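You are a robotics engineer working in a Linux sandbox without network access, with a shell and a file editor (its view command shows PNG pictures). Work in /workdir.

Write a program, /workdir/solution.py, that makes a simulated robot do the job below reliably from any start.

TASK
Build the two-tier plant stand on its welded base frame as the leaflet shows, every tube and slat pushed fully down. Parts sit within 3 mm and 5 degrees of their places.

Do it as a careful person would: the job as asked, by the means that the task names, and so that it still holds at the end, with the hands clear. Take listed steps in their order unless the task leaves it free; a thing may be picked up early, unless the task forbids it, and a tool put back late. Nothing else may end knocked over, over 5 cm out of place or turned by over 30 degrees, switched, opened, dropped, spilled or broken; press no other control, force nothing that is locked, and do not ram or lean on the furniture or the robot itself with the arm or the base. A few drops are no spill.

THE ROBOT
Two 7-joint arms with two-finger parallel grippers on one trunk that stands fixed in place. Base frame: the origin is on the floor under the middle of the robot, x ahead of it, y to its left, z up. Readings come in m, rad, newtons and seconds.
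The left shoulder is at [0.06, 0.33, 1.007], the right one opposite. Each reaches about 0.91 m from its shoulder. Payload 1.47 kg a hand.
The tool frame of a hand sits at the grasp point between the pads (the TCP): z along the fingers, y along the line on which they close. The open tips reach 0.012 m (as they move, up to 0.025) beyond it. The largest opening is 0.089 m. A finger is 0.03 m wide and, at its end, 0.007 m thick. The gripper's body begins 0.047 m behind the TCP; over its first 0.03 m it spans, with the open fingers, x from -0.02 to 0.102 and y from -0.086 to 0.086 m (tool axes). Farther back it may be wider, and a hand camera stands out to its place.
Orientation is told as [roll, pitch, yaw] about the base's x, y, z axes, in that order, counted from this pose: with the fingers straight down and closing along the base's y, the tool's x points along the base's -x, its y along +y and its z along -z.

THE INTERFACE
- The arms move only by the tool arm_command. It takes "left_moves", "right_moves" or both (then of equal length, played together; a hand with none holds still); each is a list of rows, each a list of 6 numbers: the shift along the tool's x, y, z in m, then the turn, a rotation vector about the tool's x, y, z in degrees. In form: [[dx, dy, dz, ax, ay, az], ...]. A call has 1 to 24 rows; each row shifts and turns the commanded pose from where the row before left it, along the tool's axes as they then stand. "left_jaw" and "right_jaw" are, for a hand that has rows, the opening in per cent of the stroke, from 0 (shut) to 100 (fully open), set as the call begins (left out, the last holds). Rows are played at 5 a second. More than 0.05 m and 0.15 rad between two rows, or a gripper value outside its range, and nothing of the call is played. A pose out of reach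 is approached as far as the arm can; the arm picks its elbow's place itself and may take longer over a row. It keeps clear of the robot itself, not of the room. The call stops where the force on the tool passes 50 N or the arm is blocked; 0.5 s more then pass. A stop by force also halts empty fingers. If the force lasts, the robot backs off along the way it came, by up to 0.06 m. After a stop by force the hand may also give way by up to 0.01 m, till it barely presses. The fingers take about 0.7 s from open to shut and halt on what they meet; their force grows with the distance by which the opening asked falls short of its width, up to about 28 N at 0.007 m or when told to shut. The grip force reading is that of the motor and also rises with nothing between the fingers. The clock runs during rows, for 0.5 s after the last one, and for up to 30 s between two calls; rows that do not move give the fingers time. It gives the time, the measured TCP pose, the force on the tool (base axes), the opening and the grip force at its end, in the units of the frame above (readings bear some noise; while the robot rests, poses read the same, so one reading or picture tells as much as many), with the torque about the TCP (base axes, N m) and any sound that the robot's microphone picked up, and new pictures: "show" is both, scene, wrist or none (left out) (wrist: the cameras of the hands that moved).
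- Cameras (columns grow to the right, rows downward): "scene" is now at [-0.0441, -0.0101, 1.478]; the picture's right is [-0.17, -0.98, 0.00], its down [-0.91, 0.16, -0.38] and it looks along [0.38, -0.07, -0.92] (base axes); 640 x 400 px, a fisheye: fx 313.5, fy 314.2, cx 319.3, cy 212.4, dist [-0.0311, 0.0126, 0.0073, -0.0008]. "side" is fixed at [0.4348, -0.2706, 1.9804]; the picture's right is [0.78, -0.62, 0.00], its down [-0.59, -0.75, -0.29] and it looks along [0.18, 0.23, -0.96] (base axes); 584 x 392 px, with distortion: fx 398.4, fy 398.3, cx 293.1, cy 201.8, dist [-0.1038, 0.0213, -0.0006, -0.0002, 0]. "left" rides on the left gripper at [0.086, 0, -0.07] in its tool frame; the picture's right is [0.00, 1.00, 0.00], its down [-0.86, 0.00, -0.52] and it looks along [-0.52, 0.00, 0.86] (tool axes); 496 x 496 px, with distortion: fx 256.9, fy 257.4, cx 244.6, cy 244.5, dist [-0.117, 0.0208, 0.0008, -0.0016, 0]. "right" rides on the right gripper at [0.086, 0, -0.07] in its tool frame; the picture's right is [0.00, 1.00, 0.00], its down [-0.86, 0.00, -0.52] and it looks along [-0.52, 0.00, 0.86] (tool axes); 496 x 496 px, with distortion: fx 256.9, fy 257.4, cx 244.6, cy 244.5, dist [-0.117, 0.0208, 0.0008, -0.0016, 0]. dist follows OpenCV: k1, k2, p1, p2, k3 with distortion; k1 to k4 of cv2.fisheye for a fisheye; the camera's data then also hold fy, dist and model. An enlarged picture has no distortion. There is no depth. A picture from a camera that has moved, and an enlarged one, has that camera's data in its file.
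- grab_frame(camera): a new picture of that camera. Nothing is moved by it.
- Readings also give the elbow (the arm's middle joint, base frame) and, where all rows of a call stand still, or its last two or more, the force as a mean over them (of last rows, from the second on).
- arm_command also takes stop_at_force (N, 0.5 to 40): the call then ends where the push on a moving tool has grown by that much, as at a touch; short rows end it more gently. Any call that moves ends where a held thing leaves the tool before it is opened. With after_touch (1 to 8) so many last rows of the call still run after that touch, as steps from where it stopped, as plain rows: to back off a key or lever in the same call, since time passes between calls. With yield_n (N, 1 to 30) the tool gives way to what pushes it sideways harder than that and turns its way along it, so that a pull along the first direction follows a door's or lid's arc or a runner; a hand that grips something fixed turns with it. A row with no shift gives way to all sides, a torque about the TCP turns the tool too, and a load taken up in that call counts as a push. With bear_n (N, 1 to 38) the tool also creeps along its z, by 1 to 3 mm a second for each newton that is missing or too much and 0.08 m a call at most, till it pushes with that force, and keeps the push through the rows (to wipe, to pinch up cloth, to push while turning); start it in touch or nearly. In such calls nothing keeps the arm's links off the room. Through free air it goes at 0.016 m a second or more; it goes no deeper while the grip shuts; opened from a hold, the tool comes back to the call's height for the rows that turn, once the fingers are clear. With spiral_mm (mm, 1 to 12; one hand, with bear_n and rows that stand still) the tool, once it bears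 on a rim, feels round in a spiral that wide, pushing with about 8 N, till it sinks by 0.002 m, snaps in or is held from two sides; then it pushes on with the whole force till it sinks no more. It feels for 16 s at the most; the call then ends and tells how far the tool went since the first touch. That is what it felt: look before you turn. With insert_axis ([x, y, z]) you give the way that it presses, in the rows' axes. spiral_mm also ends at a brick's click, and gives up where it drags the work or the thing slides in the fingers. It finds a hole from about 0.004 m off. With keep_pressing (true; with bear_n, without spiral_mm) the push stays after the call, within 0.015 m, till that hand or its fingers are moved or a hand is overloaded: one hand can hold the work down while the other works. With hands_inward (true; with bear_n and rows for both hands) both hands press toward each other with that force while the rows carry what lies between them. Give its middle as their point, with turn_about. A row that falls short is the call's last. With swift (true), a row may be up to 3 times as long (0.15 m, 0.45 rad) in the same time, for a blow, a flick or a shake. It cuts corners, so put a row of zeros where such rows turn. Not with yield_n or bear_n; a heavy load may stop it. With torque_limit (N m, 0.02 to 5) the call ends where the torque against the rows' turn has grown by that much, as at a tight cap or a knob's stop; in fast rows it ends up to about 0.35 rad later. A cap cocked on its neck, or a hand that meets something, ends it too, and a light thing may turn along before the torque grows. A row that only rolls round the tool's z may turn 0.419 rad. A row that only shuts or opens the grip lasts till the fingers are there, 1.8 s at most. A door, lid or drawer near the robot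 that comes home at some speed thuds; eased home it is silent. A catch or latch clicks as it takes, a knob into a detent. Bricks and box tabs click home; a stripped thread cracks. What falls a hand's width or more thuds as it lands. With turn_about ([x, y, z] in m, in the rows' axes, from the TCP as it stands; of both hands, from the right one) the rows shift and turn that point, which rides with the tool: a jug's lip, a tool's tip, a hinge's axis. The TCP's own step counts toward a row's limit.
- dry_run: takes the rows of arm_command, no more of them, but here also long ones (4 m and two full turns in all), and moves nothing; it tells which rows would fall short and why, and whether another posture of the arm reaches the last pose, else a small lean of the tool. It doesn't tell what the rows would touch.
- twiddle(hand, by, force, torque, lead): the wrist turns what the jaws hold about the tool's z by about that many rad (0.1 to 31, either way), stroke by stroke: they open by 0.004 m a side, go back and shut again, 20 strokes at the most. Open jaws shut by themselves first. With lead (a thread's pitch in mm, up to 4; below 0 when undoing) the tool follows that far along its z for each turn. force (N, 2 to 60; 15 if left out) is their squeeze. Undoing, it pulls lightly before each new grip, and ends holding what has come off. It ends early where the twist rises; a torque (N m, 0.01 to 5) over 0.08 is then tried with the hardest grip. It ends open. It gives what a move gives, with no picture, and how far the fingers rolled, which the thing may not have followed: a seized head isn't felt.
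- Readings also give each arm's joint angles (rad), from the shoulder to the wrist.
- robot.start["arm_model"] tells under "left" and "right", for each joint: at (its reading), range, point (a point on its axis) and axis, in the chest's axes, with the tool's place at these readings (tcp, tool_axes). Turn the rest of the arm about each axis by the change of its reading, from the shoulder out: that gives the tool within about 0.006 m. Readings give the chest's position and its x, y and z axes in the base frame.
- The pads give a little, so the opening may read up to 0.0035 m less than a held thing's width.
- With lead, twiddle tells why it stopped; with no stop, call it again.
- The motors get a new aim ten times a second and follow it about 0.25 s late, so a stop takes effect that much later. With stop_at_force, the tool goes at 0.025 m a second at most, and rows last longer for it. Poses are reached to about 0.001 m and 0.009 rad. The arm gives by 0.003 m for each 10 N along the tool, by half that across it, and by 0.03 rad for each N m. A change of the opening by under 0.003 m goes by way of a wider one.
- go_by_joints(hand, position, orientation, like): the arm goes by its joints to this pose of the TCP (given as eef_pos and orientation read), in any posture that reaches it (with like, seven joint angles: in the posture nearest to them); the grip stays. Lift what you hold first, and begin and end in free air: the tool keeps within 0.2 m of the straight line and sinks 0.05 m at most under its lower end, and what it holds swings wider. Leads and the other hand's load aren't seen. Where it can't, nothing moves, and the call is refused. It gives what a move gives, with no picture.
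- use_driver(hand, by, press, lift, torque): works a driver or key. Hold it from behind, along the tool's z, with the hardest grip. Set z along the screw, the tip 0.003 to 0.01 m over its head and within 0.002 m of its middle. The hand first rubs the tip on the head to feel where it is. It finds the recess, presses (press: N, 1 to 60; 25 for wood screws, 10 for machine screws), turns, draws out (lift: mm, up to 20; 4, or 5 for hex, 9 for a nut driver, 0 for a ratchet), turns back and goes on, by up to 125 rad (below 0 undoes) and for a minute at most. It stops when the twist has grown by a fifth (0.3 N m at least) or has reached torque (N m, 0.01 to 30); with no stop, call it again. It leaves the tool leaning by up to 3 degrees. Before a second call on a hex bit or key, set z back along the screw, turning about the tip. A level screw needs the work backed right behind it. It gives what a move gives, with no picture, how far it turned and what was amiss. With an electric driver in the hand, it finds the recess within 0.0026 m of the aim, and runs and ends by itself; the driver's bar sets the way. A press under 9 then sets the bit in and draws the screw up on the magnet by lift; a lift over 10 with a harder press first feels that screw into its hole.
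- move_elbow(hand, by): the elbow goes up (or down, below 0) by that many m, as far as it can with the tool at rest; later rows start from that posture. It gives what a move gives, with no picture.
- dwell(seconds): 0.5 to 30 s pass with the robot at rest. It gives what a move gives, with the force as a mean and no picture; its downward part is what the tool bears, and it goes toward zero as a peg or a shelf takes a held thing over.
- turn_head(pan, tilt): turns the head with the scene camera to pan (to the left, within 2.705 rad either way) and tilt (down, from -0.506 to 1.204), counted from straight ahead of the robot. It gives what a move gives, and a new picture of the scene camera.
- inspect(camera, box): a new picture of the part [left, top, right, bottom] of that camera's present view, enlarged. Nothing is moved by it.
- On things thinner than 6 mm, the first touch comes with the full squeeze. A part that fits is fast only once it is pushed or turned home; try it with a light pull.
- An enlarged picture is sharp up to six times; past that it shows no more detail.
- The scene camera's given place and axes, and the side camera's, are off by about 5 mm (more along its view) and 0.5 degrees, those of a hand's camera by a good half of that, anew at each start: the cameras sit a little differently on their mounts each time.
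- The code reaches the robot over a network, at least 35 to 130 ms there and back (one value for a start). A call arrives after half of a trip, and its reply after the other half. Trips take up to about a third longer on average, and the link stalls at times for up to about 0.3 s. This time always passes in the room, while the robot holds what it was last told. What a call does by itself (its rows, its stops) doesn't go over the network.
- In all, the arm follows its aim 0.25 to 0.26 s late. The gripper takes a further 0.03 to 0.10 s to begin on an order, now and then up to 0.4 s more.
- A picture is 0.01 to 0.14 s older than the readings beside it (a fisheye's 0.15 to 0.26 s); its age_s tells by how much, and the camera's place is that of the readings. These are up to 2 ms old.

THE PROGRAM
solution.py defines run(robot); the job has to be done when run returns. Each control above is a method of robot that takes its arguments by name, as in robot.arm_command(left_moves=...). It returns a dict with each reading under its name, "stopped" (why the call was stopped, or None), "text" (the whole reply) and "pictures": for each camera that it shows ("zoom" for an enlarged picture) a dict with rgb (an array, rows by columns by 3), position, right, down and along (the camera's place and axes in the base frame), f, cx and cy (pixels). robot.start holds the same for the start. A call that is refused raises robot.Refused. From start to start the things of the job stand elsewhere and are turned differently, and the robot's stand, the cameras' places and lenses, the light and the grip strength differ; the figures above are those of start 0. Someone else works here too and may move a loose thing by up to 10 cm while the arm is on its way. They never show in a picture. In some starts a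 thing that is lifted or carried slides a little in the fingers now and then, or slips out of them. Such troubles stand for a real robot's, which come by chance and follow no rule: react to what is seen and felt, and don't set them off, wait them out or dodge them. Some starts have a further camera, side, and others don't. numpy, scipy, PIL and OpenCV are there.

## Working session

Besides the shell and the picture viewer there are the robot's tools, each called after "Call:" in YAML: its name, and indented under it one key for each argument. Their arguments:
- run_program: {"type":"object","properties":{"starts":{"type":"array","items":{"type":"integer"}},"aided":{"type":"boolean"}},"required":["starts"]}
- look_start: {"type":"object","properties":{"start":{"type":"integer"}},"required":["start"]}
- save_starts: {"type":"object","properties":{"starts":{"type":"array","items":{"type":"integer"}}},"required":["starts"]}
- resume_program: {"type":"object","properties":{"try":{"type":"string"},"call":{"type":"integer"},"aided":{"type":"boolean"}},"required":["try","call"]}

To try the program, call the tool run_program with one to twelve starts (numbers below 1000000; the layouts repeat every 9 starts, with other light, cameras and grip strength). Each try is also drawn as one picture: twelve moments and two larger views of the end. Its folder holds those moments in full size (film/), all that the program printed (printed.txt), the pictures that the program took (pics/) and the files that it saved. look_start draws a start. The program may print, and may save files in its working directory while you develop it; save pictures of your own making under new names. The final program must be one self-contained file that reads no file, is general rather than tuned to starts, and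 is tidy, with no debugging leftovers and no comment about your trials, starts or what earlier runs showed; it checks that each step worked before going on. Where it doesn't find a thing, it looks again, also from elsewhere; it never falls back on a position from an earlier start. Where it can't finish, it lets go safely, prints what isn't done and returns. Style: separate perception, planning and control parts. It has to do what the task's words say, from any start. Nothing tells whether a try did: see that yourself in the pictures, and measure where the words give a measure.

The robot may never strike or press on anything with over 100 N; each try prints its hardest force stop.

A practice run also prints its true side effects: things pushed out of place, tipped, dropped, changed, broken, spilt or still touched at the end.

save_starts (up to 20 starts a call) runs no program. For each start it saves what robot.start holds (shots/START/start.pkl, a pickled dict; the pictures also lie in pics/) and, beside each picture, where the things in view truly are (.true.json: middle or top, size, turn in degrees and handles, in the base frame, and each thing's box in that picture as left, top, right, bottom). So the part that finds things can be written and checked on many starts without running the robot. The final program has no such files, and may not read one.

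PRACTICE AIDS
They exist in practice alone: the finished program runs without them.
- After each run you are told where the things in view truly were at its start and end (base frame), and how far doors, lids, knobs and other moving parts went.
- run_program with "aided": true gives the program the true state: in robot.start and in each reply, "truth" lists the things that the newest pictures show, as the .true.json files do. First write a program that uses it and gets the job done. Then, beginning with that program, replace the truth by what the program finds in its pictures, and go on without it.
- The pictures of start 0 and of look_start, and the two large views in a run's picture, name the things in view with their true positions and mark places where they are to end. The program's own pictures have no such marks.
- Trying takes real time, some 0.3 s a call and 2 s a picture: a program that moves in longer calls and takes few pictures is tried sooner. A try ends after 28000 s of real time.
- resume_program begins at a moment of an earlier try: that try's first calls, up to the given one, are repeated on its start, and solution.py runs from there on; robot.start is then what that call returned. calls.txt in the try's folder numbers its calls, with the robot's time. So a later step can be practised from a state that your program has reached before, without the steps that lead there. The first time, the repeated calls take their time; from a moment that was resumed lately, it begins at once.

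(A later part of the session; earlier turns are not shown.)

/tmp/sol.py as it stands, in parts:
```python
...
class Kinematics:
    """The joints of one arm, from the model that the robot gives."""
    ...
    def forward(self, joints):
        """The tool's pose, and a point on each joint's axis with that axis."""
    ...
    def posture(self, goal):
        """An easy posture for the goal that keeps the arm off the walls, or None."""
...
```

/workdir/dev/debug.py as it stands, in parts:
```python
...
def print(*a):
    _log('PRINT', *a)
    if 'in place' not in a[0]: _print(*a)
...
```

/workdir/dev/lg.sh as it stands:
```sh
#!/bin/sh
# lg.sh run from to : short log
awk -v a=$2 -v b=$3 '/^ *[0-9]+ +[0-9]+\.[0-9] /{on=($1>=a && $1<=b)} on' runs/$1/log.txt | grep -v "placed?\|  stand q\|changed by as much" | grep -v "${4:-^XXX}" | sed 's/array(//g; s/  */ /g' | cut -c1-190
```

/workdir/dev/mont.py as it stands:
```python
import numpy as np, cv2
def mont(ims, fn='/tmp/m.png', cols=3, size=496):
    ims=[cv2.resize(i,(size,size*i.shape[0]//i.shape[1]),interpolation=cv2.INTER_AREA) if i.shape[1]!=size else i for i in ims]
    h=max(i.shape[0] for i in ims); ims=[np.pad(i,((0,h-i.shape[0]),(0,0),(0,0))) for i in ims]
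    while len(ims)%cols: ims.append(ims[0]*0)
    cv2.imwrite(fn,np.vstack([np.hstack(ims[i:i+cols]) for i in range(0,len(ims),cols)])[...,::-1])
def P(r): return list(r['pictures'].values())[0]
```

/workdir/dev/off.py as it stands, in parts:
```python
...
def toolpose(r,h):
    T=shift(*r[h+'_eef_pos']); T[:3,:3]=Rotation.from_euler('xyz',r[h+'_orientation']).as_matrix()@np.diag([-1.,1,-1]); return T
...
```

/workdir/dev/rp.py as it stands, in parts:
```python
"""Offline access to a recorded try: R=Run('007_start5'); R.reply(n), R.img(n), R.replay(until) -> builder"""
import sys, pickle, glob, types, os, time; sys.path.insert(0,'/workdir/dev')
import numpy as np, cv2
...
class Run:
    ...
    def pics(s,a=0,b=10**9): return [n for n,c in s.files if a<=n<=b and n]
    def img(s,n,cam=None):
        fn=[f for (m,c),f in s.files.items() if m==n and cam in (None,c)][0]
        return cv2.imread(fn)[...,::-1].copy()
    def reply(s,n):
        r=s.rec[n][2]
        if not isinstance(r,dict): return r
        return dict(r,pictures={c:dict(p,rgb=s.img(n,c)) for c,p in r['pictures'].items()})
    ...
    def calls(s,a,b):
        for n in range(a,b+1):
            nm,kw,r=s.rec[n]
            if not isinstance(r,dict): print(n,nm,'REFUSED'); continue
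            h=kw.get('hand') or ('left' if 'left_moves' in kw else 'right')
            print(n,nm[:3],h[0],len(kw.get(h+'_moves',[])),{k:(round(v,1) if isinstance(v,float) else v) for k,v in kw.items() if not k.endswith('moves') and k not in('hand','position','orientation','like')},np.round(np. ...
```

```bash
cd /workdir && cat > /tmp/a.py <<'E'
import sys; sys.path.insert(0,'/workdir/dev')
from rp import Run; from off import *
R=Run('010_start2'); R.calls(230,240)
K=Kinematics(R.reply(0),'left')
for n in (234,235,236,237,238):
    r=R.rec[n][2]; q=np.array(r['left_joint angles']); print(n,q,K.forward(q)[1][[3,4,6]].ravel()*1000)
print(K.posture(toolpose(r,'left')), K.forward(K.posture(toolpose(r,'left')))[1][[3,4,6]].ravel()*1000)
p=R.pics(81,99); mont([R.img(n) for n in p[:8]],cols=4,size=450)
E
python /tmp/a.py; dev/lg.sh 010_start2 99 99 '^   *\(upright\|top rail\|slat\)'; grep -h "leant" runs/0*/log.txt | sed 's/.*reply//' | cut -c1-200
```

```text
230 arm l 1 {'stop_at_force': 6} [680.9 156.7 835.4] [  2.3  45.5 128.9] w30.8 [-0.2, -0.2, 0.5]  t516
231 arm l 1 {'stop_at_force': 6} [679.7 156.5 834.9] [  2.3  45.5 128.9] w30.8 [0.7, -0.5, 0.1]  t516
232 arm l 8 {'stop_at_force': 5} [677.9 156.5 798.6] [  2.3  45.5 128.4] w30.8 [0.5, 0.2, -0.1]  t519
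233 arm l 1 {'left_jaw': 0.0} [677.8 156.3 798.4] [  2.3  45.6 128.4] w15.2 [0.4, -0.1, -0.2]  t520
234 arm l 2 {'show': 'wrist'} [677.8 156.3 798.4] [  2.3  45.6 128.4] w15.2 [0.0, 0.7, 0.8]  t521
235 arm l 7 {'stop_at_force': 20} [678.9 156.2 834.7] [  2.3  45.5 128.3] w15.2 [-0.2, -0.1, -0.7]  t523
236 arm l 1 {} [679.2 156.  840.1] [  2.3  45.5 128.4] w15.2 [0.3, 0.4, -0.5]  t524
237 arm l 11 {} [671.3 212.9 842.7] [  47.7   24.7 -163.8] w14.7 [-0.5, -0.6, -1.1] stopped in row 11 (left hand): the arm was blocked (forearm  t528
238 arm l 17 {'stop_at_force': 5} [672.8 197.9 778.1] [  47.5   25.1 -164.1] w14.7 [0.5, 0.9, -1.4] stopped in row 15 (left hand): the arm was blocked (forearm  t532
239 arm l 4 {'stop_at_force': 5} [673.2 197.1 771.6] [  47.6   24.8 -164.1] w15.3 [0.1, -0.6, 1.1] stopped in row 4 (left hand): the force on the tool changed  t534
240 arm l 1 {'left_jaw': 25.1} [672.1 197.  771.8] [  47.9   25.2 -163.9] w22.0 [0.3, -0.4, 0.9]  t535
234 [-0.66  0.93  0.92  2.    0.05  0.04 -1.11] [ 285.14  452.84 1158.17  507.39  278.47  949.46  616.52  244.13  903.76]
235 [-0.69  0.84  0.96  2.01  0.07  0.1  -1.07] [ 271.12  449.98 1179.25  508.11  280.38  983.22  617.18  243.82  939.11]
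236 [-0.7   0.83  0.97  2.01  0.07  0.1  -1.07] [ 268.9   449.41 1182.33  508.39  280.6   988.66  617.5   243.77  944.9 ]
237 [-0.91  0.88  1.11  2.08  0.48  0.08 -0.59] [ 244.38  492.02 1175.5   494.09  322.47  995.91  599.96  308.47  934.48]
238 [-0.83  1.07  1.05  2.04  0.43 -0.04 -0.67] [ 274.94  498.17 1125.91  497.75  304.3   935.84  601.32  292.73  870.14]
[-0.87  1.11  1.02  2.06 -0.04 -0.05 -0.27] [ 272.03  510.72 1111.91  488.86  320.43  911.58  601.28  292.38  869.75]
 99 182.6 ident slat True [667.9 -10.4 752.6 0. 0. 90.8] -> [662. 7.8 764.7 69.1 69.6 69.2] q0.41
 99 182.6 ident slat True [ 948. -268. 748.6 0. 0. 90. ] -> [ 929.4 -263.1 753.7 69.4 68.2 68.2] q0.33
 99 182.6 ident slat True [ 978.2 -287.7 752.6 0. 0. 86.4] -> [ 953.7 -280.3 755.9 70.1 68.2 68.1] q0.15
 99 182.6 ident slat True [ 969.8 -109. 752.6 0. 0. 97.7] -> [ 960.3 -114.8 756.8 67.6 71.5 71.7] q0.03
 99 182.6 ident slat False [672. 20. 792.6 0. 0. 88. ] -> [668.2 8.7 771.8 7.5 6.2 89.9] q0.32
 99 182.6 ident slat False [665.8 11.6 775.4 0.2 -0.2 90.4] -> [664.7 9.3 767.2 61.2 61.7 73.9] q0.32
 99 182.6 ident slat False [676.4 16.6 808.5 -0.6 0.6 90.3] -> [668. 9.9 775.4 17.4 16.7 88.7] q0.37
 99 182.6 ident slat False [681.8 -2.7 826.1 -1.2 1.1 91.3] -> [681.7 -18.9 817.9 70.8 69.8 69. ] q0.28
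 99 182.6 ident slat False [670.4 15.3 723.9 0.3 -0.3 91.8] -> [670.4 15.3 723.9 0.3 -0.3 91.8] q0.00
 99 182.6 STOCK True 60.8s frame [657.2 1.9 740.6 0. 0. 0.2] holder [ 686.5 -240.2 -1.4] seated 1 
 99 182.6 MOVE ('left', 'slat', [718.1, 316.1, 748.3]), (-6, 30, 0), 0.046, '->', 'lower slat 2', (-90, 30, 0), np.float64(0.3)) 0.3s
 arm_command {} stopped in row 11 (left hand): the arm was blocked (forearm on something outside); the com ['the left forearm leant on something, up to 54 N'] [-0.5, -0.6, -1.1] [-0.4, 0.9, 0.1]
 arm_command {'stop_at_force': 5} stopped in row 15 (left hand): the arm was blocked (forearm on something outside); the com ['the left forearm leant on something, up to 58 N'] [0.5, 0.9, -1.4] [-0.8,
 arm_command {'bear_n': 6, 'insert_axis': [-0.7089441620186923, 0.0035263083748044433, 0.7052557977704684]}  ['the right forearm leant on something, up to 14 N'] [0.6, -0.5, -0.1] [-0.2, -2.3, 7.3]
 arm_command {'bear_n': 6, 'insert_axis': [-0.706825181105366, 0.0014147755951502416, 0.707386854391133]}  ['the right forearm leant on something, up to 11 N'] [-0.2, 0.7, -0.4] [0.1, -2.3, 8.3]
```

View /tmp/m.png

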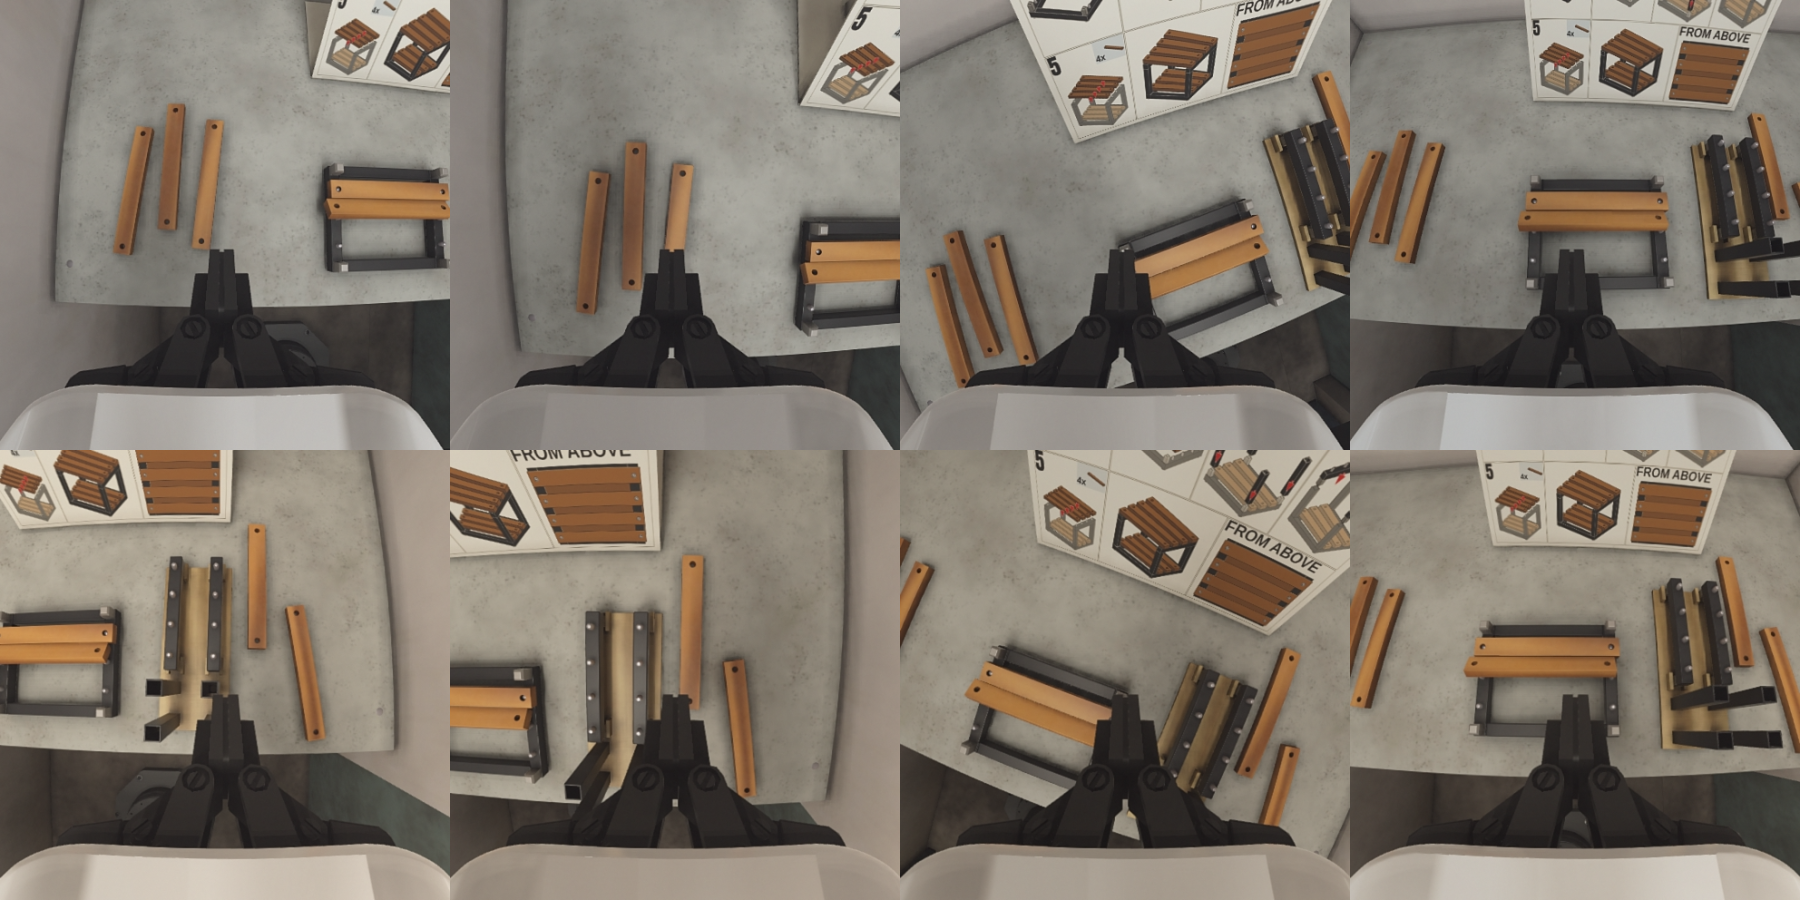

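```bash
cd /workdir; wc -l src/*.py; cat src/a_models.py
```

```text
  257 src/a_models.py
  571 src/b_perception.py
  360 src/c_planning.py
  113 src/d_control.py
  336 src/e_job.py
 1637 total
"""Builds the two-tier plant stand: lower slats, uprights, top rails, top slats.

The file has five parts: models of the things, perception (finding and fitting those models in the pictures of the
hand cameras), planning (grasps, reach and clearance), control (moving one arm) and the job that ties them together.
Poses are 4 x 4 matrices in the robot's base frame; lengths are in metres.
"""
from collections import namedtuple
from functools import cache
from itertools import product

import cv2
import numpy as np
from scipy.ndimage import gaussian_filter1d, map_coordinates, maximum_filter1d
from scipy.optimize import least_squares
from scipy.spatial.transform import Rotation

# ======================================================================================================================
# Geometry
# ======================================================================================================================

X, Y, Z = np.eye(3)
DEGREE = np.pi / 180


def shift(x=0.0, y=0.0, z=0.0):
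    pose = np.eye(4)
    pose[:3, 3] = x, y, z
    return pose


def motion(twist):
    """The pose given by a shift (first three numbers) and a rotation vector (last three)."""
    pose = shift(*twist[:3])
    pose[:3, :3] = cv2.Rodrigues(np.array(twist[3:], float))[0]
    return pose


def twist_of(pose):
    return np.r_[pose[:3, 3], Rotation.from_matrix(pose[:3, :3]).as_rotvec()]


def turn(axis, degrees):
    return motion(np.r_[0, 0, 0, axis * degrees * DEGREE])


def inverse(pose):
    return np.linalg.inv(pose)


def apply(pose, points):
    return points @ pose[:3, :3].T + pose[:3, 3]


def unit(vectors):
    return vectors / np.maximum(np.linalg.norm(vectors, axis=-1, keepdims=True), 1e-12)


def gap(a, b):
    """Distance and angle between two poses."""
    twist = twist_of(inverse(a) @ b)
    return np.linalg.norm(twist[:3]), np.linalg.norm(twist[3:])


def between(a, b, share):
    return a @ motion(share * twist_of(inverse(a) @ b))


def hand_pose(position, heading, lean):
    """A tool pose whose fingers lean from straight down toward the heading, with the camera on that side."""
    return shift(*position) @ turn(Z, heading) @ turn(Y, -lean) @ turn(X, 180)


# ======================================================================================================================
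# Models
# ======================================================================================================================

PAINT, WOOD, STEEL, TABLE, HAND, NOTHING = range(6)


def box(centre, size, material, bevel=0.0):
    return np.r_[centre, np.array(size) / 2, material, bevel]


class Shape:
    """A rigid thing made of boxes. A part's x runs along its length, from the middle of its first box."""

    def __init__(self, name, boxes, symmetries=(np.eye(4),)):
        self.name = name
        self.boxes = np.array(boxes)
        self.symmetries = list(symmetries)
        self.half = self.boxes[0, 3:6]
        self.material = int(self.boxes[0, 6])
        self.radius = np.linalg.norm(np.abs(self.boxes[:, :3]) + self.boxes[:, 3:6], axis=1).max()


class Body:
    """A shape at a pose."""

    def __init__(self, shape, pose):
        self.shape, self.pose = shape, pose

    @property
    def position(self):
        return self.pose[:3, 3]


def distances(points, bodies):
    """How far each point is from the nearest of the bodies; below zero inside one."""
    least = np.full(len(points), np.inf)
    for body in bodies:
        local = body.pose[:3, :3].T @ (points - body.position).T
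        for solid in body.shape.boxes:
            beyond = np.abs(local - solid[:3, None]) - solid[3:6, None]
            least = np.minimum(least, np.linalg.norm(np.maximum(beyond, 0), axis=0) + np.minimum(beyond.max(0), 0))
    return least


def surface_points(shape, spacing):
    """Points all over the faces of a shape's boxes; on big boxes they lie farther apart."""
    points = []
    for solid in shape.boxes:
        counts = np.clip(np.ceil(2 * solid[3:6] / max(spacing, solid[3:6].min() * 0.6)), 1, 16).astype(int) + 1
        lattice = np.array(list(product(*(np.linspace(-1, 1, count) for count in counts))))
        points.append(solid[:3] + lattice[np.abs(lattice).max(1) == 1] * solid[3:6])
    return np.vstack(points)


@cache
def part_points(shape):
    return surface_points(shape, 0.008)


def lowered(body, height):
    """The body's pose when it is moved up or down until its lowest point is at that height."""
    boxes = body.shape.boxes
    lowest = (apply(body.pose, boxes[:, :3])[:, 2] - boxes[:, 3:6] @ np.abs(body.pose[2, :3])).min()
    return shift(z=height - lowest) @ body.pose


class Slot:
    """A part's place on the frame, and how deep it goes onto its pins or plugs there."""

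    def __init__(self, name, shape, pose, depth):
        self.name, self.shape, self.pose, self.depth = name, shape, pose, depth


SIDES = (1, -1)
HALF_TURNS = [np.eye(4), turn(Z, 180)]
QUARTER_TURNS = [flip @ turn(X, roll) for flip in HALF_TURNS for roll in (0, 180, 90, 270)]
CORNER_X, CORNER_Y, BAR, BEVEL, WALL = 0.08, 0.1, 0.02, 0.0015, 0.0015
PIN, PLUG, HOLE_RADIUS = (0.008, 0.008, 0.012), (0.016, 0.016, 0.024), 0.0048
LOWER_PINS, UPPER_PINS = (0.046, 0.0, -0.046), (0.069, 0.023, -0.023, -0.069)
LOWER_DECK, UPPER_DECK = 0.024, 0.164

SLAT = Shape("slat", [box((0, 0, 0), (0.226, 0.03, 0.015), WOOD)],
             [flip @ turn(X, roll) for flip in HALF_TURNS for roll in (0, 180)])
TUBE = Shape("upright", [box((0, 0, 0), (0.12, BAR, BAR), PAINT)], QUARTER_TURNS)
RAIL = Shape("top rail", [box((0, 0, 0), (0.18, BAR, BAR), PAINT, BEVEL)]
             + [box((side * CORNER_X, 0, -0.022), PLUG, STEEL) for side in SIDES]
             + [box((x, 0, 0.016), PIN, STEEL) for x in UPPER_PINS], HALF_TURNS)
FRAME = Shape("base frame", [box((0, side * CORNER_Y, 0.014), (0.18, BAR, BAR), PAINT, BEVEL) for side in SIDES]
              + [box((side * CORNER_X, 0, 0.014), (BAR, 0.18, BAR), PAINT, BEVEL) for side in SIDES]
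              + [box((a * CORNER_X, b * CORNER_Y, 0.036), PLUG, STEEL) for a, b in product(SIDES, SIDES)]
              + [box((x, side * CORNER_Y, 0.03), PIN, STEEL) for x, side in product(LOWER_PINS, SIDES)], HALF_TURNS)
HOLDER = Shape("parts holder", [box((0, 0, 0.004), (0.28, 0.116, 0.008), WOOD)]
               + [box((x, side * 0.032, 0.015), (0.014, 0.014, 0.014), WOOD)
                  for x, side in product((-0.121, -0.069), SIDES)]
               + [box((0.047 + a * CORNER_X, b * 0.032 + c * 0.012, 0.015), (0.024, 0.006, 0.014), WOOD)
                  for a, b, c in product(SIDES, SIDES, SIDES)], HALF_TURNS)

# Where the holder keeps the uprights and rails.
POCKETS = ([(TUBE, shift(x, side * 0.032, 0.068) @ turn(Y, -90)) for x, side in product((-0.121, -0.069), SIDES)]
           + [(RAIL, shift(0.047, side * 0.032, 0.042)) for side in SIDES])

# The leaflet's steps in their order.
STEPS = [[Slot(f"lower slat {i + 1}", SLAT, shift(x, 0, LOWER_DECK + SLAT.half[2]) @ turn(Z, 90), PIN[2])
          for i, x in enumerate(LOWER_PINS)],
         [Slot(f"upright {i + 1}", TUBE, shift(a * CORNER_X, b * CORNER_Y, LOWER_DECK + 0.06) @ turn(Y, -90), PLUG[2])
          for i, (a, b) in enumerate(product(SIDES, SIDES))],
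         [Slot(f"top rail {i + 1}", RAIL, shift(0, side * CORNER_Y, UPPER_DECK - BAR / 2), PLUG[2])
          for i, side in enumerate(SIDES)],
         [Slot(f"top slat {i + 1}", SLAT, shift(x, 0, UPPER_DECK + SLAT.half[2]) @ turn(Z, 90), PIN[2])
          for i, x in enumerate(UPPER_PINS)]]
SLOTS = [slot for step in STEPS for slot in step]


@cache
def borne_by(slot):
    """The later parts that sit on this one."""
    return [other for other in SLOTS[SLOTS.index(slot) + 1:]
            if distances(apply(other.pose, part_points(other.shape)), [Body(slot.shape, slot.pose)]).min() < 0.002]


HANDS = ("left", "right")
STROKE, FINGER_REACH, FINGER_HALF_WIDTH = 0.089, 0.025, 0.015


def gripper_shape(opening, camera=True):
    """The gripper in its tool frame: fingers, links, housing and, if asked for, wrist and camera."""
    spans = [(-0.022, 0.03, -0.057, 0.057, -0.15, -0.045)]
    for side in SIDES:
        for half_width, thickness, back, front in ((FINGER_HALF_WIDTH, 0.007, -0.025, FINGER_REACH),
                                                   (0.01, 0.013, -0.025, 0.011),
                                                   (0.013, 0.021, -0.036, -0.014), (0.013, 0.034, -0.045, -0.027),
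                                                   (0.009, 0.049, -0.075, -0.036)):
            inner, outer = sorted((side * opening / 2, side * (opening / 2 + thickness)))
            spans.append((-half_width, half_width, inner, outer, back, front))
    if camera:
        spans += [(0.03, 0.102, -0.023, 0.023, -0.11, -0.047), (-0.05, 0.05, -0.05, 0.05, -0.29, -0.11)]
    spans = np.array(spans)
    return Shape("gripper", [box((low + high) / 2, high - low, HAND) for low, high in zip(spans[:, ::2], spans[:, 1::2])])


# The part of the room that the program works in: about the height at which it looks for the table top, and how far
# to the sides and ahead the arms go.
WORK_HEIGHT, WORK_FRONT, WORK_BACK, WORK_SIDE = 0.74, 0.46, 1.0, 0.6


class Scene:
    """What is known of the things on the table."""

    def __init__(self):
        self.height, self.front = WORK_HEIGHT, WORK_FRONT
        self.frame = self.holder = None
        self.seated = []
        self.loose = []

    def table(self):
        size = (1.0, 2 * WORK_SIDE, 0.04)
        return Body(Shape("table", [box((0, 0, 0), size, TABLE)]), shift(self.front + 0.5, 0, self.height - 0.02))

    def stand(self, slots=None):
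        """The frame with the parts that sit on it, as one body."""
        boxes = [FRAME.boxes]
        for slot in self.seated if slots is None else slots:
            own = slot.shape.boxes
            boxes.append(np.c_[apply(slot.pose, own[:, :3]), own[:, 3:6] @ np.abs(slot.pose[:3, :3].T), own[:, 6:]])
        return Body(Shape("stand", np.vstack(boxes)), self.frame.pose)

    def others(self, *left_out):
        """Table, holder and loose parts."""
        return [body for body in [self.table(), self.holder] + self.loose if body and body not in left_out]

    def bodies(self, *left_out):
        return self.others(*left_out) + ([self.stand()] if self.frame else [])

    def open_slots(self):
        """The places still to be filled in the first unfinished step."""
        unfilled = ([slot for slot in step if slot not in self.seated] for step in STEPS)
        return next((slots for slots in unfilled if slots), [])

    def missing(self, shape):
        """How many parts of a shape are neither on the stand nor known to lie about."""
        return (sum(slot.shape is shape for slot in SLOTS if slot not in self.seated)
                - sum(part.shape is shape for part in self.loose))
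```

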